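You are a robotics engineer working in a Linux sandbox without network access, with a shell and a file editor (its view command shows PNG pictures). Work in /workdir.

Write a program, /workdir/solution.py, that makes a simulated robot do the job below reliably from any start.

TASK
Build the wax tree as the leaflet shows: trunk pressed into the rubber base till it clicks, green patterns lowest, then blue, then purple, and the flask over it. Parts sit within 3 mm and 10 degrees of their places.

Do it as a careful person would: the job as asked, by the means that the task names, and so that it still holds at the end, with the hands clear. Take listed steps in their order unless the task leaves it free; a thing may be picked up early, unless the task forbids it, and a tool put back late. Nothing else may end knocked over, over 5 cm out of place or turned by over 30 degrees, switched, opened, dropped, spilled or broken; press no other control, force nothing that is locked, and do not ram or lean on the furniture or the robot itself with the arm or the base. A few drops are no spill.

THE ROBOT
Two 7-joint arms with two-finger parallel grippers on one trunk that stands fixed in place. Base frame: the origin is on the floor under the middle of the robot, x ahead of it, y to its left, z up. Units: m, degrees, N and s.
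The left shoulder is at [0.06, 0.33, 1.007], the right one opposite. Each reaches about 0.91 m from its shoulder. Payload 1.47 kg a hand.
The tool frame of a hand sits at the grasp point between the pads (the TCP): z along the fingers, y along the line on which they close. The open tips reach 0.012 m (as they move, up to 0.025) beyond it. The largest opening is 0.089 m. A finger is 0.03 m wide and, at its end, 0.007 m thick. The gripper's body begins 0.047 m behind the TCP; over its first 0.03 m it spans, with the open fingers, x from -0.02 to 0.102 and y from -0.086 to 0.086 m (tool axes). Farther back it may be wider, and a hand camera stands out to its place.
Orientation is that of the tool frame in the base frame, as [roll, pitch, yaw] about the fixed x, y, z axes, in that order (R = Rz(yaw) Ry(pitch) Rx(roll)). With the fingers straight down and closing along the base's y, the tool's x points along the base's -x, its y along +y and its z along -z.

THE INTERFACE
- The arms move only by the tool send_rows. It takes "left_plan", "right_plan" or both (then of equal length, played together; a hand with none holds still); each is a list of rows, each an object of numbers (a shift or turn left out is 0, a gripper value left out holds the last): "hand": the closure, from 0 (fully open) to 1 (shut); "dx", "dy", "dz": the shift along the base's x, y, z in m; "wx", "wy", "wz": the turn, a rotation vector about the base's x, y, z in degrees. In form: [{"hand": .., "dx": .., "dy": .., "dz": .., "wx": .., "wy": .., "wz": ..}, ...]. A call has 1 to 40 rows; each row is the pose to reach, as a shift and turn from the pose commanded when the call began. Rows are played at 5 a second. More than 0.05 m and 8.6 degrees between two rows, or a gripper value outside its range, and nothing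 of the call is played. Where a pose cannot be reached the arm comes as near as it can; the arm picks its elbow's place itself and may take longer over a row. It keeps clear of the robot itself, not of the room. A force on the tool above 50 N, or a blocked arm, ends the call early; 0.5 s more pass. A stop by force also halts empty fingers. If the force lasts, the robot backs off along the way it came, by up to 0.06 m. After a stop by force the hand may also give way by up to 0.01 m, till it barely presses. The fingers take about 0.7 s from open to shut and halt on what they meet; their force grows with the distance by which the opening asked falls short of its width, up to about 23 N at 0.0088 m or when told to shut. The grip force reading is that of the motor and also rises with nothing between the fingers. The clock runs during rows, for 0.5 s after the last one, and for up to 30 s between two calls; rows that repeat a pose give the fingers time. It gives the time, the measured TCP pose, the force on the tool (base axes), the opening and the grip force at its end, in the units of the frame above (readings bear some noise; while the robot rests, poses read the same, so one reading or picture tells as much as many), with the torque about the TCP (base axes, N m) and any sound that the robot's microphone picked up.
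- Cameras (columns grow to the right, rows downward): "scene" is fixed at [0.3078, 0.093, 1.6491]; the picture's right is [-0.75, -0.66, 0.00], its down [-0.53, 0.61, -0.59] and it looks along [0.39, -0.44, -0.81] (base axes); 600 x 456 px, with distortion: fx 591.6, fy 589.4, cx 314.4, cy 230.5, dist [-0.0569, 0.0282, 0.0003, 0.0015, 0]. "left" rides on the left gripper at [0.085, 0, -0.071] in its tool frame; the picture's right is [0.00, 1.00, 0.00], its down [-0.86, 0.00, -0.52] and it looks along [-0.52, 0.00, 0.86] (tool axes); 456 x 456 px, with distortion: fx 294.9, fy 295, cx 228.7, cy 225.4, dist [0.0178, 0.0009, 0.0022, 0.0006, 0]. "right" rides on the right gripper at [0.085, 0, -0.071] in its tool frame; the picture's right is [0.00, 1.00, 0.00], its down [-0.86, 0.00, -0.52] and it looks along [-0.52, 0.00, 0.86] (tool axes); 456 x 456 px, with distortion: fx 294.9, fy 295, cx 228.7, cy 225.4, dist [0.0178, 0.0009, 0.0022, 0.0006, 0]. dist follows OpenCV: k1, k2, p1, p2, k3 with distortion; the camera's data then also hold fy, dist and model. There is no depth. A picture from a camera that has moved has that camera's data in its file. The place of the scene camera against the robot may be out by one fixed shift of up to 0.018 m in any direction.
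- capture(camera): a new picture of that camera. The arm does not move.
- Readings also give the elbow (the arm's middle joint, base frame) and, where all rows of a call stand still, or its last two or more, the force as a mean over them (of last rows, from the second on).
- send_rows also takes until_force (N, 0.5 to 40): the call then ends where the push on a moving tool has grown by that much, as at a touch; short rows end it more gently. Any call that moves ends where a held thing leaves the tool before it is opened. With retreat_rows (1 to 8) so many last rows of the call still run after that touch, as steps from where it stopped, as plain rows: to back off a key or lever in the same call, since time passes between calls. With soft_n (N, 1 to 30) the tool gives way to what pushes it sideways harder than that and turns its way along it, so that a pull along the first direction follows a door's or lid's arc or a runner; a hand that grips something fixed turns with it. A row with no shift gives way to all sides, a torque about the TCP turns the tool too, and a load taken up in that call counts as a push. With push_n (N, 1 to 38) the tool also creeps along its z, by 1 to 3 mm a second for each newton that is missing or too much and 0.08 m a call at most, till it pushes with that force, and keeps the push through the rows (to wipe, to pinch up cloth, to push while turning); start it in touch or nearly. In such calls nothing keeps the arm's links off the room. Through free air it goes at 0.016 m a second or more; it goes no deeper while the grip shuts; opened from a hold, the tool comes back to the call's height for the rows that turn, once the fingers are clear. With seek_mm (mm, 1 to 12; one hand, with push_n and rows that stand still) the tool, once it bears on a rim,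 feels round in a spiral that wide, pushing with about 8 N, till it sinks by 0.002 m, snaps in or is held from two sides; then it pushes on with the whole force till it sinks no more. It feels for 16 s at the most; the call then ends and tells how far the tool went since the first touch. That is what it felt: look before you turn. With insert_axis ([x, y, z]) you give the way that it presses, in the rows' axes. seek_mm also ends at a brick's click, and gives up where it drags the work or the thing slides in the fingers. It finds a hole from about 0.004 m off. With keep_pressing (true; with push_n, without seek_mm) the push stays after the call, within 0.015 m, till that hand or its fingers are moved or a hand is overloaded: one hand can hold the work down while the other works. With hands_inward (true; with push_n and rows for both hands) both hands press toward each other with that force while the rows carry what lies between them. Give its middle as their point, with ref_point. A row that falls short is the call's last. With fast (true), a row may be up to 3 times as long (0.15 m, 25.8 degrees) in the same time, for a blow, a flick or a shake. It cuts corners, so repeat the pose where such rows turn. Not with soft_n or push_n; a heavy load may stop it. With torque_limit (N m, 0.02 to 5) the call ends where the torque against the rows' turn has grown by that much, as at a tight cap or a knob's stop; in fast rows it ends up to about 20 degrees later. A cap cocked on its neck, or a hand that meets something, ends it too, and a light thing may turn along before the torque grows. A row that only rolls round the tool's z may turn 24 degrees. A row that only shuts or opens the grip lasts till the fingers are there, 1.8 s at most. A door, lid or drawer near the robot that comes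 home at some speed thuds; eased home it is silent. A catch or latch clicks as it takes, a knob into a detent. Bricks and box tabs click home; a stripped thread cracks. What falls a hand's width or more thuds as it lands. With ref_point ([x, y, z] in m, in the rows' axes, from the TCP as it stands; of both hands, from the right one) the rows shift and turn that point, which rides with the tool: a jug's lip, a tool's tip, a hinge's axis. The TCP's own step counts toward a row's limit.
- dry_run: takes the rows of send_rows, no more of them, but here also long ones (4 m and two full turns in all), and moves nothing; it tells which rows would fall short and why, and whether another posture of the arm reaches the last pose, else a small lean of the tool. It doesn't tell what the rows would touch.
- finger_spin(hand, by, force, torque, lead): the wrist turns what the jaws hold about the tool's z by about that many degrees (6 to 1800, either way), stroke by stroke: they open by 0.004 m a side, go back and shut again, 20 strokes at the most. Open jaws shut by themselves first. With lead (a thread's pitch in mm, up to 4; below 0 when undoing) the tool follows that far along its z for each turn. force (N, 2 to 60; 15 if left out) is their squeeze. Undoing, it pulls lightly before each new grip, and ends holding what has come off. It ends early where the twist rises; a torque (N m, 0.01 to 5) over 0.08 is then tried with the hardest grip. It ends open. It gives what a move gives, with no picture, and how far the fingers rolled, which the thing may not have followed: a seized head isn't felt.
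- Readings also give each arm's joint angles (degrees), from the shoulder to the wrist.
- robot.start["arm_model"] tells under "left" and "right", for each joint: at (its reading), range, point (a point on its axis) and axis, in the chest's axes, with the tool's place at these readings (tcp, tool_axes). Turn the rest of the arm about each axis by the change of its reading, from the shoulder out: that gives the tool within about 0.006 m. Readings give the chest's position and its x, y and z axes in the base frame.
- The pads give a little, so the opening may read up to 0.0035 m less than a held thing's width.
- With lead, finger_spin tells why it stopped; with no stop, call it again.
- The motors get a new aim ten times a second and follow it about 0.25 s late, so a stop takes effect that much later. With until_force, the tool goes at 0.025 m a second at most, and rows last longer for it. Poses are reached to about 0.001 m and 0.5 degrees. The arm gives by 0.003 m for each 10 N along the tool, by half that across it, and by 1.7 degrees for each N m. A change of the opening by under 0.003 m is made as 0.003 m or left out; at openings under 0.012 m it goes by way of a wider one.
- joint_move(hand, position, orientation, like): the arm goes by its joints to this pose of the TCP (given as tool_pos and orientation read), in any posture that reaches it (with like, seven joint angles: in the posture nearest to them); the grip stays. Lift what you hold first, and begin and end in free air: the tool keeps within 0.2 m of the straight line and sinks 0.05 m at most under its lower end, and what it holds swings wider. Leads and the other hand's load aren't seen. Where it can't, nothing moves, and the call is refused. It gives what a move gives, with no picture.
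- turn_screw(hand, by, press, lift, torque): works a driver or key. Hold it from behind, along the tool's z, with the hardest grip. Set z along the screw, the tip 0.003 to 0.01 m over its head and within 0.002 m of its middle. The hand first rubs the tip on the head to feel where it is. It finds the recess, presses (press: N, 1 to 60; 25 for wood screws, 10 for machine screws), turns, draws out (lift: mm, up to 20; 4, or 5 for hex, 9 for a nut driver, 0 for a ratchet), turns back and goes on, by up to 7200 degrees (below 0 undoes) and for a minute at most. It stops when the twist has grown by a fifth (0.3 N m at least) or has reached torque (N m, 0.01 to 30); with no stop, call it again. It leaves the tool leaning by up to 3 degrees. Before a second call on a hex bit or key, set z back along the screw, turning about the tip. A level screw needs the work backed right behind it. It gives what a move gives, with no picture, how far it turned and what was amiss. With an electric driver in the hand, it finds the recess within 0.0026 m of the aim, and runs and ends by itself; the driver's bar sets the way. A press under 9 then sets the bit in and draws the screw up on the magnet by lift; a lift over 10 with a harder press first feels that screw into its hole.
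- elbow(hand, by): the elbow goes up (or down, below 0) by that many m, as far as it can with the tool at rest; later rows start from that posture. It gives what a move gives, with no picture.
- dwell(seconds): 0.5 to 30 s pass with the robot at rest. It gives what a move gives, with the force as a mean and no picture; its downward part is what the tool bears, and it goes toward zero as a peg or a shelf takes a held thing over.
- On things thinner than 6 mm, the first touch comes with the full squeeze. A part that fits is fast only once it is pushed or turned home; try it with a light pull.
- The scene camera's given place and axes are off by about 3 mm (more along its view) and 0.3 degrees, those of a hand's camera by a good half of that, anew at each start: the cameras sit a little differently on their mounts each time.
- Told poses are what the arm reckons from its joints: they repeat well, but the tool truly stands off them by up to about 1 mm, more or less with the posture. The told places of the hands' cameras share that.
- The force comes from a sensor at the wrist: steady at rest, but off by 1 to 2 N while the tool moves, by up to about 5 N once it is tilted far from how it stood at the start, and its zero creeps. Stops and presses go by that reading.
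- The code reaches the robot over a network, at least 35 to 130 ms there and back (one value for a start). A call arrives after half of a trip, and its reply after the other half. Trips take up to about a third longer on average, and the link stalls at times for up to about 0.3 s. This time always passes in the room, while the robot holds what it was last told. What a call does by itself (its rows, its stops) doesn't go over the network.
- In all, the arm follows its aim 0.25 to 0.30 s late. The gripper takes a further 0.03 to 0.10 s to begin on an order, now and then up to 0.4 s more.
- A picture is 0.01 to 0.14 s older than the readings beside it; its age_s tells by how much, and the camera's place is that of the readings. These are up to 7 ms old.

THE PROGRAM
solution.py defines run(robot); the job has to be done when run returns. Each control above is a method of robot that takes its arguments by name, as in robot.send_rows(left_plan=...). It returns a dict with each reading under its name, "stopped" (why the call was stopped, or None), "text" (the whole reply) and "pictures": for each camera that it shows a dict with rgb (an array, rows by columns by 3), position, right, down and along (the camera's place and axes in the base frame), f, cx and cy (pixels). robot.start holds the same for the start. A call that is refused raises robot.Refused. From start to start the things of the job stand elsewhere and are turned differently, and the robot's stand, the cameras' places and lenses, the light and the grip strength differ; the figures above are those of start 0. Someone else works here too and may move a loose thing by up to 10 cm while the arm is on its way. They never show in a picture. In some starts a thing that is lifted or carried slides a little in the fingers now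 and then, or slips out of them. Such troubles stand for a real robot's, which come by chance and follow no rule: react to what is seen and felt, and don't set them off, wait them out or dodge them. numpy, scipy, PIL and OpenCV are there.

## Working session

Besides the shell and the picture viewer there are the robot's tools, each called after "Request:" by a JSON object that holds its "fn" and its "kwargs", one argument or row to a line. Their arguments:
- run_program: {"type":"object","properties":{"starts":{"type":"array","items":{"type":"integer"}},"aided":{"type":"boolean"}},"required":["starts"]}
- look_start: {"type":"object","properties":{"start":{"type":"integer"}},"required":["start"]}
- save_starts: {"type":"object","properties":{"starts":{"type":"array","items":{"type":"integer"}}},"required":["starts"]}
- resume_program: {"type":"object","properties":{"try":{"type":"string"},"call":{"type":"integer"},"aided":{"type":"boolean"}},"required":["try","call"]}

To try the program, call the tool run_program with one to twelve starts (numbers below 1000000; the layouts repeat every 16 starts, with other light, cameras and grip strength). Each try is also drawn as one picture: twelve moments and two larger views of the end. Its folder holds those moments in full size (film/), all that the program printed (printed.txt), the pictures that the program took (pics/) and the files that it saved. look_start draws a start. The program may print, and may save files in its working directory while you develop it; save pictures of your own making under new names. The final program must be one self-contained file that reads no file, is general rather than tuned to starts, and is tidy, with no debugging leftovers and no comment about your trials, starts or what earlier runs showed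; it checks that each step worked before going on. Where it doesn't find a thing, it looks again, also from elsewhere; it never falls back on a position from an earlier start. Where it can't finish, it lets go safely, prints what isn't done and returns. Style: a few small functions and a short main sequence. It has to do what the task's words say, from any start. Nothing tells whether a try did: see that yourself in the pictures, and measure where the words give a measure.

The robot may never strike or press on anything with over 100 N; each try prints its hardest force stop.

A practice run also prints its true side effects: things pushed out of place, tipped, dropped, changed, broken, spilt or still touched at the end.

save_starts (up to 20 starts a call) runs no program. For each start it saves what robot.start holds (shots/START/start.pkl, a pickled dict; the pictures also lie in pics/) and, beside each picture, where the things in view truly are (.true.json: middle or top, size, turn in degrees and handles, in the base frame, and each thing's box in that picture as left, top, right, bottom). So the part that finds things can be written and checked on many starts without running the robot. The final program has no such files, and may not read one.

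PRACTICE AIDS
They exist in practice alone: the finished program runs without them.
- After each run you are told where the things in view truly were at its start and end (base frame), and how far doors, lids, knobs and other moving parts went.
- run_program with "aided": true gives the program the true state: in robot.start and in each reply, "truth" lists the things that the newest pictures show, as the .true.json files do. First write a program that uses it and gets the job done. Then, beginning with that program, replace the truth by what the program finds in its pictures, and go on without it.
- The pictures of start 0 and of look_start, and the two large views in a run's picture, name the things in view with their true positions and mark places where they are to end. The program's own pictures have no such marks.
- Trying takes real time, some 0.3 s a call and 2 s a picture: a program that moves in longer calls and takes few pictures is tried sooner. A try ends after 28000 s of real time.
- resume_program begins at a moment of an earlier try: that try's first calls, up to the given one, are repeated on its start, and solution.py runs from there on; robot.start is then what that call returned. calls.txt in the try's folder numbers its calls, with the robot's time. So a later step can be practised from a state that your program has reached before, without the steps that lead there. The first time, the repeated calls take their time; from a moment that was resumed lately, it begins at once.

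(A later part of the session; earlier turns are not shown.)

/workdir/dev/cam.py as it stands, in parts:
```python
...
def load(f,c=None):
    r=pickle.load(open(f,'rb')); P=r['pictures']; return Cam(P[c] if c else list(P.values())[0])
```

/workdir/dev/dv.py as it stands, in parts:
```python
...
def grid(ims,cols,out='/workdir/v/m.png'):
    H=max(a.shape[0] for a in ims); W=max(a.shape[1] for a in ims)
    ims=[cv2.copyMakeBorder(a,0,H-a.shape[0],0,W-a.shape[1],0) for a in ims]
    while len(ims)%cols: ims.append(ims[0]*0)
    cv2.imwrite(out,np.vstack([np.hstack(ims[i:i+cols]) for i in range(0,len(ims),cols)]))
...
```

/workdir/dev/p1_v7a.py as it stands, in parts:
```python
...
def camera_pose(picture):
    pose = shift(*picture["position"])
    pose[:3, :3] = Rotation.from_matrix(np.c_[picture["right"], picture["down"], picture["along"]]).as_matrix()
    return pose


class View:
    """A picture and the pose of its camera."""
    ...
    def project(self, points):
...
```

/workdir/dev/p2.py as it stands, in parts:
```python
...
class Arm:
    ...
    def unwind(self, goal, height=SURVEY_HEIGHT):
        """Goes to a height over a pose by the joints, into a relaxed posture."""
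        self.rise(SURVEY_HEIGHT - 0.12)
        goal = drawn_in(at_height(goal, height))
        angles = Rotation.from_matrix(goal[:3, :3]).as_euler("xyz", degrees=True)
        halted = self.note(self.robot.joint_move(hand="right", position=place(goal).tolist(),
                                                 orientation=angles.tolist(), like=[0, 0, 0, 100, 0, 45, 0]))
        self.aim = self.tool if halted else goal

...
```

Request:
{"fn": "run_program", "kwargs": {
  "starts": [1600,1601,1602,1603,1604,1605,1606,1607,1608,1609,1610,1611]
}}

```text
start 1600: the program ran to its end; ended at 952 s after 476 calls; force stops 0; side effects: none; picture: runs/030_start1600/film.png
truly, at the start (base frame, m): rubber sprue base middle [0.668, -0.398, 0.752], turned -84.0 degrees; wax band pattern middle [0.593, -0.167, 0.763], turned -57.0 degrees; wax band pattern middle [0.616, -0.202, 0.763], turned -57.0 degrees; wax band pattern middle [0.639, -0.238, 0.763], turned -57.0 degrees; wax band pattern middle [0.661, -0.273, 0.763], turned -57.0 degrees; wax signet pattern middle [0.632, -0.142, 0.764], turned -57.0 degrees; wax signet pattern middle [0.655, -0.177, 0.764], turned -57.0 degrees; wax signet pattern middle [0.677, -0.213, 0.764], turned -57.0 degrees; wax signet pattern middle [0.7, -0.248, 0.764], turned -57.0 degrees; wax bezel pattern middle [0.671, -0.117, 0.766], turned -57.0 degrees; wax bezel pattern middle [0.694, -0.153, 0.766], turned -57.0 degrees; wax bezel pattern middle [0.716, -0.188, 0.766], turned -57.0 degrees; wax bezel pattern middle [0.739, -0.223, 0.766], turned -57.0 degrees; casting flask middle [0.838, -0.587, 0.805], turned -115.0 degrees; wax sprue trunk middle [0.643, -0.614, 0.801], turned -89.0 degrees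; scrap tray middle [0.695, 0.1, 0.754], turned -90.0 degrees
truly, at the end (base frame, m): rubber sprue base middle [0.668, -0.396, 0.752], turned 129.0 degrees; wax band pattern middle [0.67, -0.375, 0.791], turned 95.0 degrees; wax band pattern middle [0.647, -0.394, 0.791], turned -175.0 degrees; wax band pattern middle [0.689, -0.398, 0.791], turned -16.0 degrees; wax band pattern middle [0.667, -0.417, 0.791], turned -85.0 degrees; wax signet pattern middle [0.685, -0.382, 0.819], turned 50.0 degrees; wax signet pattern middle [0.682, -0.413, 0.819], turned -40.0 degrees; wax signet pattern middle [0.651, -0.41, 0.819], turned -130.0 degrees; wax signet pattern middle [0.654, -0.379, 0.819], turned 140.0 degrees; wax bezel pattern middle [0.67, -0.373, 0.846], turned 95.0 degrees; wax bezel pattern middle [0.691, -0.398, 0.846], turned 5.0 degrees; wax bezel pattern middle [0.645, -0.394, 0.846], turned -175.0 degrees; wax bezel pattern middle [0.666, -0.419, 0.847], turned -91.0 degrees; casting flask middle [0.668, -0.395, 0.813], turned -142.0 degrees; wax sprue trunk middle [0.668, -0.396, 0.806], turned 129.0 degrees; pattern block middle [0.665, -0.195, 0.748], turned -57.0 degrees
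The wax tree is built.

start 1601: the program ran to its end; ended at 966 s after 513 calls; force stops 0; side effects: none; picture: runs/030_start1601/film.png
truly, at the start (base frame, m): rubber sprue base middle [0.705, -0.38, 0.752], turned -90.0 degrees; wax band pattern middle [0.606, -0.136, 0.763], turned -99.0 degrees; wax band pattern middle [0.599, -0.177, 0.763], turned -99.0 degrees; wax band pattern middle [0.592, -0.218, 0.763], turned -99.0 degrees; wax band pattern middle [0.585, -0.26, 0.763], turned -99.0 degrees; wax signet pattern middle [0.651, -0.143, 0.764], turned -99.0 degrees; wax signet pattern middle [0.644, -0.184, 0.764], turned -99.0 degrees; wax signet pattern middle [0.637, -0.226, 0.764], turned -99.0 degrees; wax signet pattern middle [0.631, -0.267, 0.764], turned -99.0 degrees; wax bezel pattern middle [0.696, -0.151, 0.766], turned -99.0 degrees; wax bezel pattern middle [0.69, -0.192, 0.766], turned -99.0 degrees; wax bezel pattern middle [0.683, -0.233, 0.766], turned -99.0 degrees; wax bezel pattern middle [0.676, -0.275, 0.766], turned -99.0 degrees; casting flask middle [0.803, -0.509, 0.805], turned -85.0 degrees; wax sprue trunk middle [0.607, -0.592, 0.801], turned -84.0 degrees; scrap tray middle [0.695, 0.1, 0.754], turned -90.0 degrees
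truly, at the end (base frame, m): rubber sprue base middle [0.71, -0.375, 0.752], turned 131.0 degrees; wax band pattern middle [0.689, -0.374, 0.791], turned -172.0 degrees; wax band pattern middle [0.709, -0.396, 0.791], turned -82.0 degrees; wax band pattern middle [0.711, -0.353, 0.791], turned 81.0 degrees; wax signet pattern middle [0.693, -0.389, 0.819], turned -150.0 degrees; wax signet pattern middle [0.695, -0.358, 0.819], turned 143.0 degrees; wax signet pattern middle [0.726, -0.359, 0.819], turned 53.0 degrees; wax signet pattern middle [0.725, -0.391, 0.819], turned -37.0 degrees; wax bezel pattern middle [0.712, -0.351, 0.846], turned 75.0 degrees; wax bezel pattern middle [0.687, -0.373, 0.846], turned 165.0 degrees; wax bezel pattern middle [0.708, -0.398, 0.847], turned -96.0 degrees; wax bezel pattern middle [0.733, -0.376, 0.846], turned 8.0 degrees; casting flask middle [0.71, -0.375, 0.813], turned -116.0 degrees; wax sprue trunk middle [0.71, -0.375, 0.806], turned 132.0 degrees; pattern block middle [0.64, -0.206, 0.748], turned -99.0 degrees; trunk holder middle [0.607, -0.592, 0.75], turned -84.0 degrees
The wax tree is built.

start 1602: the program ran to its end; ended at 883 s after 464 calls; force stops 0; side effects: none; picture: runs/030_start1602/film.png
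truly, at the start (base frame, m): rubber sprue base middle [0.708, -0.366, 0.752], turned -114.0 degrees; wax band pattern middle [0.587, -0.069, 0.763], turned -107.0 degrees; wax band pattern middle [0.575, -0.109, 0.763], turned -107.0 degrees; wax band pattern middle [0.563, -0.149, 0.763], turned -107.0 degrees; wax band pattern middle [0.55, -0.189, 0.763], turned -107.0 degrees; wax signet pattern middle [0.631, -0.083, 0.764], turned -107.0 degrees; wax signet pattern middle [0.619, -0.123, 0.764], turned -107.0 degrees; wax signet pattern middle [0.606, -0.163, 0.764], turned -107.0 degrees; wax signet pattern middle [0.594, -0.203, 0.764], turned -107.0 degrees; wax bezel pattern middle [0.675, -0.096, 0.766], turned -107.0 degrees; wax bezel pattern middle [0.663, -0.136, 0.766], turned -107.0 degrees; wax bezel pattern middle [0.65, -0.176, 0.766], turned -107.0 degrees; wax bezel pattern middle [0.638, -0.216, 0.766], turned -107.0 degrees; casting flask middle [0.794, -0.65, 0.805], turned -123.0 degrees; wax sprue trunk middle [0.576, -0.509, 0.801], turned -94.0 degrees; trunk holder middle [0.576, -0.509, 0.75], turned -94.0 degrees
truly, at the end (base frame, m): rubber sprue base middle [0.712, -0.368, 0.752], turned -139.0 degrees; wax band pattern middle [0.71, -0.389, 0.791], turned -89.0 degrees; wax band pattern middle [0.733, -0.369, 0.791], turned 7.0 degrees; wax band pattern middle [0.714, -0.346, 0.791], turned 74.0 degrees; wax band pattern middle [0.691, -0.367, 0.791], turned -177.0 degrees; wax signet pattern middle [0.695, -0.383, 0.819], turned -131.0 degrees; wax signet pattern middle [0.729, -0.353, 0.819], turned 52.0 degrees; wax signet pattern middle [0.697, -0.351, 0.819], turned 142.0 degrees; wax signet pattern middle [0.727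, -0.385, 0.819], turned -51.0 degrees; wax bezel pattern middle [0.71, -0.391, 0.847], turned -91.0 degrees; wax bezel pattern middle [0.689, -0.367, 0.846], turned -173.0 degrees; wax bezel pattern middle [0.713, -0.345, 0.846], turned 97.0 degrees; wax bezel pattern middle [0.735, -0.37, 0.846], turned -12.0 degrees; casting flask middle [0.712, -0.367, 0.813], turned -143.0 degrees; wax sprue trunk middle [0.712, -0.368, 0.806], turned -139.0 degrees; trunk holder middle [0.576, -0.509, 0.75], turned -94.0 degrees
The wax tree is built.

start 1603: the program ran to its end; ended at 987 s after 503 calls; force stops 0; side effects: none; picture: runs/030_start1603/film.png
truly, at the start (base frame, m): rubber sprue base middle [0.663, -0.378, 0.752], turned -82.0 degrees; wax band pattern middle [0.58, -0.113, 0.763], turned -86.0 degrees; wax band pattern middle [0.583, -0.155, 0.763], turned -86.0 degrees; wax band pattern middle [0.586, -0.197, 0.763], turned -86.0 degrees; wax band pattern middle [0.588, -0.239, 0.763], turned -86.0 degrees; wax signet pattern middle [0.626, -0.11, 0.764], turned -86.0 degrees; wax signet pattern middle [0.629, -0.152, 0.764], turned -86.0 degrees; wax signet pattern middle [0.631, -0.194, 0.764], turned -86.0 degrees; wax signet pattern middle [0.634, -0.236, 0.764], turned -86.0 degrees; wax bezel pattern middle [0.672, -0.108, 0.766], turned -86.0 degrees; wax bezel pattern middle [0.675, -0.15, 0.766], turned -86.0 degrees; wax bezel pattern middle [0.677, -0.192, 0.766], turned -86.0 degrees; wax bezel pattern middle [0.68, -0.233, 0.766], turned -86.0 degrees; casting flask middle [0.747, -0.59, 0.805], turned -62.0 degrees; wax sprue trunk middle [0.584, -0.513, 0.801], turned -65.0 degrees; trunk holder middle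 [0.584, -0.513, 0.75], turned -65.0 degrees
truly, at the end (base frame, m): rubber sprue base middle [0.666, -0.383, 0.752], turned 130.0 degrees; wax band pattern middle [0.668, -0.362, 0.791], turned 73.0 degrees; wax band pattern middle [0.665, -0.405, 0.791], turned -84.0 degrees; wax band pattern middle [0.688, -0.385, 0.791], turned 6.0 degrees; wax band pattern middle [0.645, -0.382, 0.791], turned -174.0 degrees; wax signet pattern middle [0.681, -0.4, 0.819], turned -39.0 degrees; wax signet pattern middle [0.649, -0.397, 0.819], turned -152.0 degrees; wax signet pattern middle [0.683, -0.369, 0.819], turned 51.0 degrees; wax signet pattern middle [0.652, -0.366, 0.819], turned 141.0 degrees; wax bezel pattern middle [0.689, -0.385, 0.846], turned 6.0 degrees; wax bezel pattern middle [0.668, -0.36, 0.846], turned 96.0 degrees; wax bezel pattern middle [0.643, -0.382, 0.846], turned -174.0 degrees; wax bezel pattern middle [0.664, -0.407, 0.846], turned -84.0 degrees; casting flask middle [0.666, -0.383, 0.813], turned -86.0 degrees; wax sprue trunk middle [0.666, -0.383, 0.806], turned 130.0 degrees; trunk holder middle [0.584, -0.513, 0.75], turned -65.0 degrees
The wax tree is built.

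start 1604: the program ran to its end; ended at 953 s after 475 calls; force stops 0; side effects: none; picture: runs/030_start1604/film.png
truly, at the start (base frame, m): rubber sprue base middle [0.688, -0.374, 0.752], turned -56.0 degrees; wax band pattern middle [0.6, -0.073, 0.763], turned -102.0 degrees; wax band pattern middle [0.592, -0.114, 0.763], turned -102.0 degrees; wax band pattern middle [0.583, -0.155, 0.763], turned -102.0 degrees; wax band pattern middle [0.575, -0.196, 0.763], turned -102.0 degrees; wax signet pattern middle [0.645, -0.082, 0.764], turned -102.0 degrees; wax signet pattern middle [0.637, -0.123, 0.764], turned -102.0 degrees; wax signet pattern middle [0.628, -0.164, 0.764], turned -102.0 degrees; wax signet pattern middle [0.62, -0.205, 0.764], turned -102.0 degrees; wax bezel pattern middle [0.69, -0.091, 0.766], turned -102.0 degrees; wax bezel pattern middle [0.682, -0.132, 0.766], turned -102.0 degrees; wax bezel pattern middle [0.673, -0.174, 0.766], turned -102.0 degrees; wax bezel pattern middle [0.665, -0.215, 0.766], turned -102.0 degrees; casting flask middle [0.68, -0.671, 0.805], turned -67.0 degrees; wax sprue trunk middle [0.599, -0.55, 0.801], turned -93.0 degrees; trunk holder middle [0.599, -0.55, 0.75], turned -93.0 degrees
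truly, at the end (base frame, m): rubber sprue base middle [0.694, -0.376, 0.752], turned 130.0 degrees; wax band pattern middle [0.693, -0.398, 0.791], turned -84.0 degrees; wax band pattern middle [0.672, -0.375, 0.791], turned -174.0 degrees; wax band pattern middle [0.715, -0.378, 0.791], turned -16.0 degrees; wax band pattern middle [0.695, -0.355, 0.791], turned 96.0 degrees; wax signet pattern middle [0.677, -0.391, 0.819], turned -128.0 degrees; wax signet pattern middle [0.71, -0.362, 0.819], turned 52.0 degrees; wax signet pattern middle [0.708, -0.393, 0.819], turned -38.0 degrees; wax signet pattern middle [0.679, -0.36, 0.819], turned 142.0 degrees; wax bezel pattern middle [0.67, -0.375, 0.846], turned -174.0 degrees; wax bezel pattern middle [0.692, -0.4, 0.846], turned -85.0 degrees; wax bezel pattern middle [0.696, -0.353, 0.846], turned 74.0 degrees; wax bezel pattern middle [0.717, -0.378, 0.846], turned 7.0 degrees; casting flask middle [0.694, -0.376, 0.813], turned -83.0 degrees; wax sprue trunk middle [0.694, -0.376, 0.806], turned 130.0 degrees; trunk holder middle [0.599, -0.55, 0.75], turned -93.0 degrees
The wax tree is built.

start 1605: the program ran to its end; ended at 953 s after 476 calls; force stops 0; side effects: none; picture: runs/030_start1605/film.png
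truly, at the start (base frame, m): rubber sprue base middle [0.687, -0.418, 0.752], turned -83.0 degrees; wax band pattern middle [0.607, -0.126, 0.763], turned -56.0 degrees; wax band pattern middle [0.63, -0.161, 0.763], turned -56.0 degrees; wax band pattern middle [0.654, -0.196, 0.763], turned -56.0 degrees; wax band pattern middle [0.677, -0.231, 0.763], turned -56.0 degrees; wax signet pattern middle [0.645, -0.101, 0.764], turned -56.0 degrees; wax signet pattern middle [0.669, -0.136, 0.764], turned -56.0 degrees; wax signet pattern middle [0.692, -0.171, 0.764], turned -56.0 degrees; wax signet pattern middle [0.715, -0.206, 0.764], turned -56.0 degrees; wax bezel pattern middle [0.684, -0.075, 0.766], turned -56.0 degrees; wax bezel pattern middle [0.707, -0.11, 0.766], turned -56.0 degrees; wax bezel pattern middle [0.73, -0.145, 0.766], turned -56.0 degrees; wax bezel pattern middle [0.753, -0.18, 0.766], turned -56.0 degrees; casting flask middle [0.731, -0.643, 0.805], turned -93.0 degrees; wax sprue trunk middle [0.556, -0.479, 0.801], turned -96.0 degrees; trunk holder middle [0.556, -0.479, 0.75], turned -96.0 degrees
truly, at the end (base frame, m): rubber sprue base middle [0.692, -0.417, 0.752], turned 126.0 degrees; wax band pattern middle [0.671, -0.414, 0.791], turned 159.0 degrees; wax band pattern middle [0.689, -0.439, 0.791], turned -88.0 degrees; wax band pattern middle [0.696, -0.396, 0.791], turned 90.0 degrees; wax signet pattern middle [0.71, -0.405, 0.819], turned 24.0 degrees; wax signet pattern middle [0.674, -0.431, 0.819], turned -133.0 degrees; wax signet pattern middle [0.705, -0.435, 0.819], turned -43.0 degrees; wax signet pattern middle [0.679, -0.399, 0.819], turned 131.0 degrees; wax bezel pattern middle [0.669, -0.414, 0.847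], turned 174.0 degrees; wax bezel pattern middle [0.688, -0.44, 0.846], turned -92.0 degrees; wax bezel pattern middle [0.715, -0.42, 0.846], turned 2.0 degrees; wax bezel pattern middle [0.695, -0.394, 0.846], turned 92.0 degrees; casting flask middle [0.692, -0.417, 0.813], turned -118.0 degrees; wax sprue trunk middle [0.692, -0.417, 0.806], turned 126.0 degrees; trunk holder middle [0.556, -0.479, 0.75], turned -96.0 degrees; wax tree leaflet middle [0.924, -0.474, 0.873], turned -91.0 degrees
The wax tree is built.

start 1606: the program ran to its end; ended at 899 s after 460 calls; force stops 0; side effects: none; picture: runs/030_start1606/film.png
truly, at the start (base frame, m): rubber sprue base middle [0.665, -0.365, 0.752], turned -122.0 degrees; wax band pattern middle [0.662, -0.084, 0.763], turned -98.0 degrees; wax band pattern middle [0.656, -0.126, 0.763], turned -98.0 degrees; wax band pattern middle [0.65, -0.167, 0.763], turned -98.0 degrees; wax band pattern middle [0.645, -0.209, 0.763], turned -98.0 degrees; wax signet pattern middle [0.708, -0.09, 0.764], turned -98.0 degrees; wax signet pattern middle [0.702, -0.132, 0.764], turned -98.0 degrees; wax signet pattern middle [0.696, -0.174, 0.764], turned -98.0 degrees; wax signet pattern middle [0.69, -0.215, 0.764], turned -98.0 degrees; wax bezel pattern middle [0.753, -0.097, 0.766], turned -98.0 degrees; wax bezel pattern middle [0.747, -0.138, 0.766], turned -98.0 degrees; wax bezel pattern middle [0.741, -0.18, 0.766], turned -98.0 degrees; wax bezel pattern middle [0.736, -0.222, 0.766], turned -98.0 degrees; casting flask middle [0.768, -0.66, 0.805], turned -127.0 degrees; wax sprue trunk middle [0.72, -0.514, 0.801], turned -59.0 degrees; trunk holder middle [0.72, -0.514, 0.75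], turned -59.0 degrees
truly, at the end (base frame, m): rubber sprue base middle [0.667, -0.366, 0.752], turned -139.0 degrees; wax band pattern middle [0.689, -0.368, 0.791], turned -16.0 degrees; wax band pattern middle [0.666, -0.387, 0.791], turned -104.0 degrees; wax band pattern middle [0.669, -0.345, 0.791], turned 76.0 degrees; wax band pattern middle [0.646, -0.365, 0.791], turned -173.0 degrees; wax signet pattern middle [0.651, -0.381, 0.819], turned -129.0 degrees; wax signet pattern middle [0.652, -0.35, 0.819], turned 142.0 degrees; wax signet pattern middle [0.684, -0.351, 0.819], turned 52.0 degrees; wax signet pattern middle [0.682, -0.383, 0.819], turned -38.0 degrees; wax bezel pattern middle [0.666, -0.389, 0.847], turned 85.0 degrees; wax bezel pattern middle [0.644, -0.365, 0.846], turned 7.0 degrees; wax bezel pattern middle [0.668, -0.343, 0.846], turned 97.0 degrees; wax bezel pattern middle [0.69, -0.367, 0.847], turned 4.0 degrees; casting flask middle [0.668, -0.366, 0.813], turned -146.0 degrees; wax sprue trunk middle [0.667, -0.366, 0.806], turned -49.0 degrees; trunk holder middle [0.72, -0.515, 0.75], turned -59.0 degrees
The wax tree is built.

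start 1607: the program ran to its end; ended at 939 s after 468 calls; force stops 0; side effects: none; picture: runs/030_start1607/film.png
truly, at the start (base frame, m): rubber sprue base middle [0.678, -0.404, 0.752], turned -61.0 degrees; wax band pattern middle [0.626, -0.05, 0.763], turned -111.0 degrees; wax band pattern middle [0.61, -0.089, 0.763], turned -111.0 degrees; wax band pattern middle [0.595, -0.128, 0.763], turned -111.0 degrees; wax band pattern middle [0.579, -0.167, 0.763], turned -111.0 degrees; wax signet pattern middle [0.668, -0.066, 0.764], turned -111.0 degrees; wax signet pattern middle [0.653, -0.105, 0.764], turned -111.0 degrees; wax signet pattern middle [0.638, -0.145, 0.764], turned -111.0 degrees; wax signet pattern middle [0.622, -0.184, 0.764], turned -111.0 degrees; wax bezel pattern middle [0.711, -0.083, 0.766], turned -111.0 degrees; wax bezel pattern middle [0.696, -0.122, 0.766], turned -111.0 degrees; wax bezel pattern middle [0.68, -0.161, 0.766], turned -111.0 degrees; wax bezel pattern middle [0.665, -0.2, 0.766], turned -111.0 degrees; casting flask middle [0.784, -0.599, 0.805], turned -66.0 degrees; wax sprue trunk middle [0.589, -0.575, 0.801], turned -102.0 degrees; scrap tray middle [0.695, 0.1, 0.754], turned -90.0 degrees
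truly, at the end (base frame, m): rubber sprue base middle [0.684, -0.405, 0.752], turned 128.0 degrees; wax band pattern middle [0.663, -0.404, 0.791], turned -176.0 degrees; wax band pattern middle [0.683, -0.427, 0.791], turned -86.0 degrees; wax band pattern middle [0.686, -0.384, 0.791], turned 94.0 degrees; wax band pattern middle [0.706, -0.408, 0.791], turned -18.0 degrees; wax signet pattern middle [0.667, -0.42, 0.819], turned -130.0 degrees; wax signet pattern middle [0.67, -0.388, 0.819], turned 140.0 degrees; wax signet pattern middle [0.702, -0.392, 0.819], turned 29.0 degrees; wax signet pattern middle [0.698, -0.423, 0.819], turned -47.0 degrees; wax bezel pattern middle [0.661, -0.403, 0.846], turned -176.0 degrees; wax bezel pattern middle [0.682, -0.428, 0.847], turned -99.0 degrees; wax bezel pattern middle [0.708, -0.408, 0.846], turned 5.0 degrees; wax bezel pattern middle [0.687, -0.382, 0.846], turned 95.0 degrees; casting flask middle [0.685, -0.405, 0.813], turned -94.0 degrees; wax sprue trunk middle [0.684, -0.405, 0.806], turned 128.0 degrees; trunk holder middle [0.589, -0.575, 0.75], turned -102.0 degrees
The wax tree is built.

start 1608: the program ran to its end; ended at 931 s after 468 calls; force stops 0; side effects: none; picture: runs/030_start1608/film.png
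truly, at the start (base frame, m): rubber sprue base middle [0.727, -0.41, 0.752], turned -94.0 degrees; wax band pattern middle [0.657, -0.122, 0.763], turned -112.0 degrees; wax band pattern middle [0.641, -0.161, 0.763], turned -112.0 degrees; wax band pattern middle [0.625, -0.2, 0.763], turned -112.0 degrees; wax band pattern middle [0.61, -0.239, 0.763], turned -112.0 degrees; wax signet pattern middle [0.699, -0.139, 0.764], turned -112.0 degrees; wax signet pattern middle [0.684, -0.178, 0.764], turned -112.0 degrees; wax signet pattern middle [0.668, -0.217, 0.764], turned -112.0 degrees; wax signet pattern middle [0.653, -0.256, 0.764], turned -112.0 degrees; wax bezel pattern middle [0.742, -0.156, 0.766], turned -112.0 degrees; wax bezel pattern middle [0.726, -0.195, 0.766], turned -112.0 degrees; wax bezel pattern middle [0.711, -0.234, 0.766], turned -112.0 degrees; wax bezel pattern middle [0.695, -0.273, 0.766], turned -112.0 degrees; casting flask middle [0.737, -0.623, 0.805], turned -70.0 degrees; wax sprue trunk middle [0.599, -0.467, 0.801], turned -77.0 degrees; trunk holder middle [0.599, -0.467, 0.75], turned -77.0 degrees
truly, at the end (base frame, m): rubber sprue base middle [0.709, -0.414, 0.752], turned 127.0 degrees; wax band pattern middle [0.687, -0.411, 0.791], turned -177.0 degrees; wax band pattern middle [0.706, -0.435, 0.791], turned -87.0 degrees; wax band pattern middle [0.711, -0.392, 0.791], turned 93.0 degrees; wax band pattern middle [0.73, -0.417, 0.791], turned -20.0 degrees; wax signet pattern middle [0.691, -0.428, 0.819], turned -132.0 degrees; wax signet pattern middle [0.726, -0.4, 0.819], turned 48.0 degrees; wax signet pattern middle [0.695, -0.396, 0.819], turned 138.0 degrees; wax signet pattern middle [0.722,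 -0.431, 0.819], turned -42.0 degrees; wax bezel pattern middle [0.712, -0.391, 0.846], turned 70.0 degrees; wax bezel pattern middle [0.685, -0.411, 0.846], turned -177.0 degrees; wax bezel pattern middle [0.705, -0.437, 0.847], turned -94.0 degrees; wax bezel pattern middle [0.732, -0.417, 0.846], turned 3.0 degrees; casting flask middle [0.709, -0.413, 0.813], turned -94.0 degrees; wax sprue trunk middle [0.709, -0.414, 0.806], turned 127.0 degrees; trunk holder middle [0.599, -0.467, 0.75], turned -77.0 degrees
The wax tree is built.

start 1609: the program ran to its end; ended at 910 s after 473 calls; force stops 0; side effects: none; picture: runs/030_start1609/film.png
truly, at the start (base frame, m): rubber sprue base middle [0.667, -0.411, 0.752], turned -91.0 degrees; wax band pattern middle [0.665, -0.059, 0.763], turned -98.0 degrees; wax band pattern middle [0.659, -0.1, 0.763], turned -98.0 degrees; wax band pattern middle [0.652, -0.142, 0.763], turned -98.0 degrees; wax band pattern middle [0.646, -0.183, 0.763], turned -98.0 degrees; wax signet pattern middle [0.71, -0.066, 0.764], turned -99.0 degrees; wax signet pattern middle [0.704, -0.107, 0.764], turned -99.0 degrees; wax signet pattern middle [0.698, -0.149, 0.764], turned -99.0 degrees; wax signet pattern middle [0.692, -0.19, 0.764], turned -99.0 degrees; wax bezel pattern middle [0.756, -0.072, 0.766], turned -98.0 degrees; wax bezel pattern middle [0.75, -0.114, 0.766], turned -98.0 degrees; wax bezel pattern middle [0.743, -0.155, 0.766], turned -98.0 degrees; wax bezel pattern middle [0.737, -0.197, 0.766], turned -98.0 degrees; casting flask middle [0.733, -0.683, 0.805], turned -92.0 degrees; wax sprue trunk middle [0.653, -0.563, 0.801], turned -82.0 degrees; thumb nut middle [0.715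, 0.48, 0.805], turned -90.0 degrees
truly, at the end (base frame, m): rubber sprue base middle [0.674, -0.412, 0.752], turned 127.0 degrees; wax band pattern middle [0.671, -0.434, 0.791], turned -93.0 degrees; wax band pattern middle [0.677, -0.391, 0.791], turned 70.0 degrees; wax signet pattern middle [0.691, -0.399, 0.819], turned 48.0 degrees; wax signet pattern middle [0.661, -0.394, 0.819], turned 116.0 degrees; wax signet pattern middle [0.656, -0.426, 0.819], turned -156.0 degrees; wax signet pattern middle [0.687, -0.43, 0.819], turned -64.0 degrees; wax bezel pattern middle [0.651, -0.409, 0.847], turned -18.0 degrees; wax bezel pattern middle [0.67, -0.435, 0.847], turned 84.0 degrees; wax bezel pattern middle [0.676, -0.389, 0.846], turned 93.0 degrees; wax bezel pattern middle [0.697, -0.416, 0.847], turned 0.0 degrees; casting flask middle [0.673, -0.412, 0.813], turned -114.0 degrees; wax sprue trunk middle [0.674, -0.412, 0.806], turned 127.0 degrees; trunk holder middle [0.653, -0.563, 0.75], turned -82.0 degrees
The wax tree is built.

start 1610: the program ran to its end; ended at 927 s after 483 calls; force stops 0; side effects: none; picture: runs/030_start1610/film.png
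truly, at the start (base frame, m): rubber sprue base middle [0.682, -0.415, 0.752], turned -83.0 degrees; wax band pattern middle [0.649, -0.112, 0.763], turned -106.0 degrees; wax band pattern middle [0.638, -0.152, 0.763], turned -106.0 degrees; wax band pattern middle [0.627, -0.193, 0.763], turned -106.0 degrees; wax band pattern middle [0.615, -0.233, 0.763], turned -106.0 degrees; wax signet pattern middle [0.694, -0.125, 0.764], turned -106.0 degrees; wax signet pattern middle [0.682, -0.165, 0.764], turned -106.0 degrees; wax signet pattern middle [0.671, -0.205, 0.764], turned -106.0 degrees; wax signet pattern middle [0.659, -0.246, 0.764], turned -106.0 degrees; wax bezel pattern middle [0.738, -0.137, 0.766], turned -106.0 degrees; wax bezel pattern middle [0.726, -0.178, 0.766], turned -106.0 degrees; wax bezel pattern middle [0.715, -0.218, 0.766], turned -106.0 degrees; wax bezel pattern middle [0.704, -0.258, 0.766], turned -106.0 degrees; casting flask middle [0.778, -0.649, 0.805], turned -58.0 degrees; wax sprue trunk middle [0.594, -0.593, 0.801], turned -65.0 degrees; scrap tray middle [0.695, 0.1, 0.754], turned -90.0 degrees
truly, at the end (base frame, m): rubber sprue base middle [0.688, -0.42, 0.752], turned 128.0 degrees; wax band pattern middle [0.667, -0.418, 0.791], turned 171.0 degrees; wax band pattern middle [0.686, -0.442, 0.791], turned -86.0 degrees; wax band pattern middle [0.709, -0.423, 0.791], turned -15.0 degrees; wax band pattern middle [0.69, -0.399, 0.791], turned 93.0 degrees; wax signet pattern middle [0.674, -0.403, 0.819], turned 140.0 degrees; wax signet pattern middle [0.705, -0.406, 0.819], turned 50.0 degrees; wax signet pattern middle [0.671, -0.434, 0.819], turned -130.0 degrees; wax signet pattern middle [0.702,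 -0.437, 0.819], turned -40.0 degrees; wax bezel pattern middle [0.69, -0.397, 0.846], turned 94.0 degrees; wax bezel pattern middle [0.665, -0.418, 0.846], turned -175.0 degrees; wax bezel pattern middle [0.711, -0.422, 0.846], turned 5.0 degrees; wax bezel pattern middle [0.685, -0.443, 0.847], turned -98.0 degrees; casting flask middle [0.689, -0.42, 0.813], turned -81.0 degrees; wax sprue trunk middle [0.688, -0.42, 0.806], turned 128.0 degrees; trunk holder middle [0.594, -0.593, 0.75], turned -65.0 degrees
The wax tree is built.

start 1611: the program ran to its end; ended at 951 s after 480 calls; force stops 0; side effects: none; picture: runs/030_start1611/film.png
truly, at the start (base frame, m): rubber sprue base middle [0.704, -0.399, 0.752], turned -58.0 degrees; wax band pattern middle [0.652, -0.033, 0.763], turned -108.0 degrees; wax band pattern middle [0.639, -0.073, 0.763], turned -108.0 degrees; wax band pattern middle [0.626, -0.113, 0.763], turned -108.0 degrees; wax band pattern middle [0.613, -0.153, 0.763], turned -108.0 degrees; wax signet pattern middle [0.696, -0.047, 0.764], turned -108.0 degrees; wax signet pattern middle [0.683, -0.087, 0.764], turned -108.0 degrees; wax signet pattern middle [0.67, -0.127, 0.764], turned -108.0 degrees; wax signet pattern middle [0.657, -0.167, 0.764], turned -108.0 degrees; wax bezel pattern middle [0.74, -0.061, 0.766], turned -108.0 degrees; wax bezel pattern middle [0.727, -0.101, 0.766], turned -108.0 degrees; wax bezel pattern middle [0.714, -0.141, 0.766], turned -108.0 degrees; wax bezel pattern middle [0.701, -0.181, 0.766], turned -108.0 degrees; casting flask middle [0.8, -0.592, 0.805], turned -73.0 degrees; wax sprue trunk middle [0.601, -0.573, 0.801], turned -112.0 degrees
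truly, at the end (base frame, m): rubber sprue base middle [0.71, -0.405, 0.752], turned 128.0 degrees; wax band pattern middle [0.688, -0.403, 0.791], turned -176.0 degrees; wax band pattern middle [0.707, -0.427, 0.791], turned -109.0 degrees; wax band pattern middle [0.731, -0.408, 0.791], turned -5.0 degrees; wax band pattern middle [0.712, -0.384, 0.791], turned 94.0 degrees; wax signet pattern middle [0.692, -0.419, 0.819], turned -131.0 degrees; wax signet pattern middle [0.728, -0.392, 0.819], turned 26.0 degrees; wax signet pattern middle [0.696, -0.388, 0.819], turned 139.0 degrees; wax signet pattern middle [0.724, -0.423, 0.819], turned -41.0 degrees; wax bezel pattern middle [0.733, -0.408, 0.846], turned -176.0 degrees; wax bezel pattern middle [0.687, -0.403, 0.846], turned -176.0 degrees; wax bezel pattern middle [0.712, -0.382, 0.846], turned 94.0 degrees; wax bezel pattern middle [0.706, -0.428, 0.846], turned -108.0 degrees; casting flask middle [0.71, -0.405, 0.813], turned -101.0 degrees; wax sprue trunk middle [0.71, -0.405, 0.806], turned 38.0 degrees; trunk holder middle [0.601, -0.573, 0.75], turned -112.0 degrees
The wax tree is built.
```

```bash
cd /workdir/dev; ls ../runs/030_start1601 ../runs/030_start1601/film | tr '\n' ' '; ls ../runs/030_start1601/pics | tail -14 | tr '\n' ' '; cat ../runs/030_start16*/printed.txt | sort | uniq -c; tail -3 ../runs/030_start1601/calls.txt | cut -c1-200
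```

```text
../runs/030_start1601: calls.txt film film.png pics printed.txt solution.py  ../runs/030_start1601/film: 00_0s.png 01_35s.png 02_72s.png 03_111s.png 04_165s.png 05_235s.png 06_326s.png 07_456s.png 08_626s.png 09_736s.png 10_862s.png 11_966s.png 528_right.json 528_right.png 540_right.json 540_right.png 543_right.json 543_right.png 546_right.json 546_right.png 553_right.json 553_right.png 555_right.json 555_right.png 568_right.json 568_right.png      12 The wax tree is built.
511 964.1 s send_rows
512 964.1 s capture
513 966.0 s send_rows
```

```bash
cd /workdir/dev; cat > c38.py <<'E'
from dv import *
ims=[]
for run in sys.argv[1:]:
    f=sorted(glob.glob(f'/workdir/runs/{run}/pics/*_right.png'),key=lambda s:int(s.split('/')[-1].split('_')[0]))[-1]; a=cv2.imread(f)
    c=(228,170); a=a[c[1]-60:c[1]+60,c[0]-60:c[0]+60]
    a=cv2.resize((255*(a/255)**.6).astype(np.uint8),None,fx=3,fy=3,interpolation=cv2.INTER_CUBIC); cv2.putText(a,run[9:],(4,16),0,.5,(255,255,255)); ims.append(a)
grid(ims,min(len(ims),4))
E
python c38.py 030_start1601 030_start1605 030_start1609
```

```text
(no output)
```

View /workdir/v/m.png

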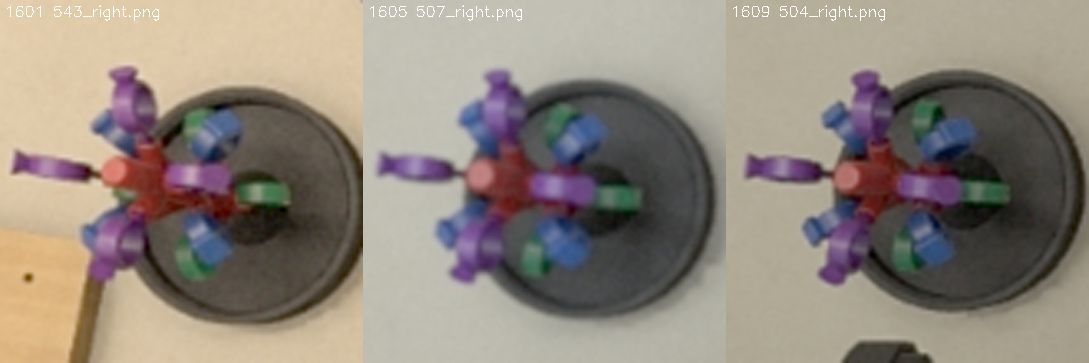

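View /workdir/runs/030_start1609/film.png

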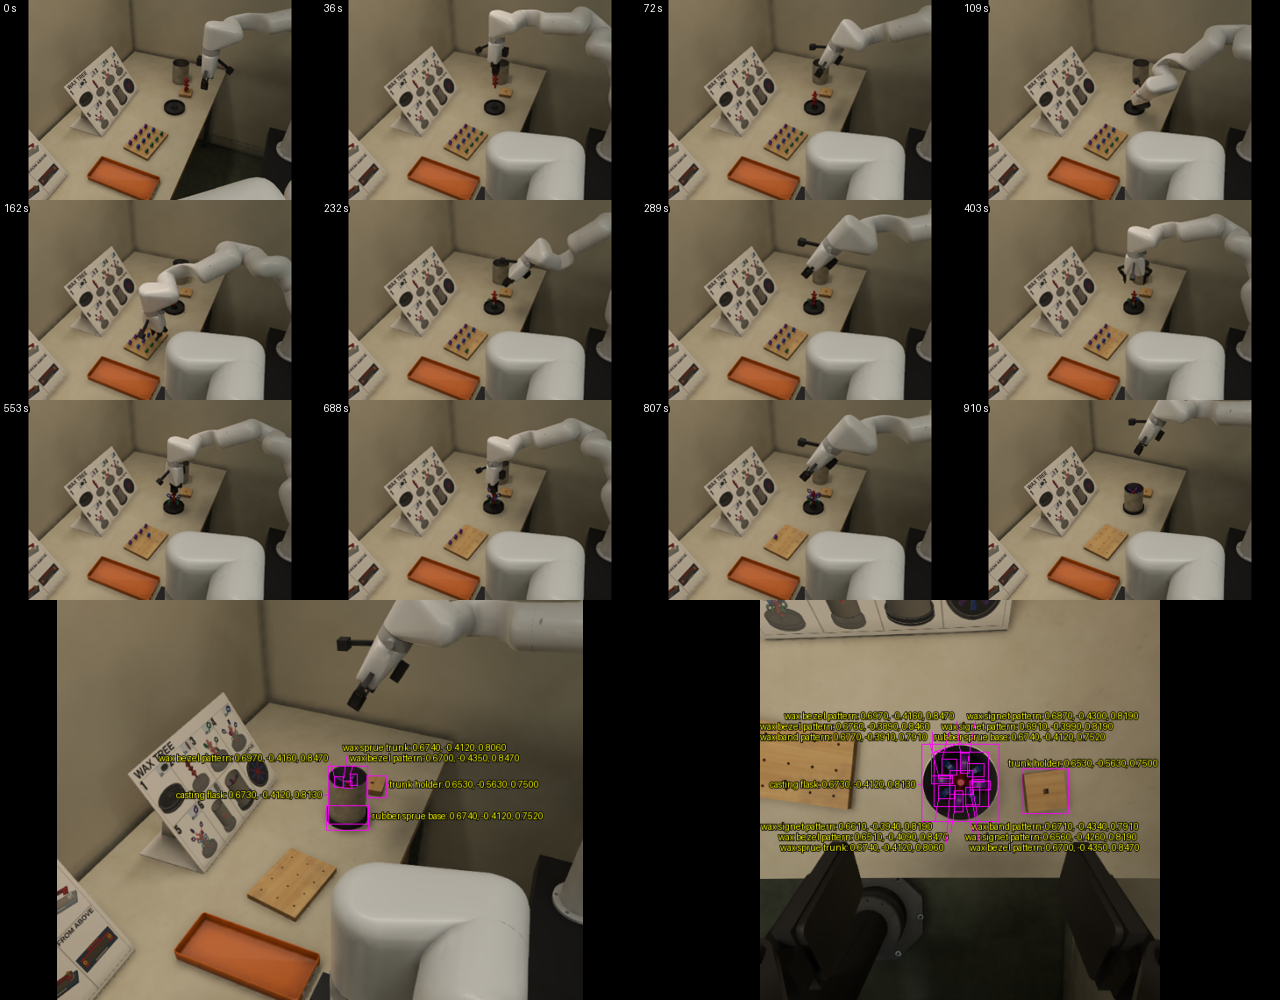

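```bash
cd /workdir/dev; cat > c38.py <<'E'
from dv import *
ims=[]
for arg in sys.argv[1:]:
    run,x,y=arg.split(','); P=np.array([float(x),float(y),.81])
    for f in sorted(glob.glob(f'/workdir/runs/{run}/pics/*_right.png'),key=lambda s:int(s.split('/')[-1].split('_')[0]))[::-1]:
        j=json.load(open(f[:-3]+'json'))
        if j['position'][2]>1.15: break
    a=cv2.imread(f); v=View(dict(j,rgb=a),camera_pose(j)); c=np.clip(v.project(P).astype(int),55,400); a=a[c[1]-55:c[1]+55,c[0]-55:c[0]+55]
    a=cv2.resize((255*(a/255)**.6).astype(np.uint8),None,fx=3.3,fy=3.3,interpolation=cv2.INTER_CUBIC); cv2.putText(a,run[9:]+' '+f.split('/')[-1],(4,16),0,.5,(255,255,255)); ims.append(a)
grid(ims,min(len(ims),4))
E
python c38.py 030_start1601,.71,-.375 030_start1605,.692,-.417 030_start1609,.674,-.412
```

```text
(no output)
```

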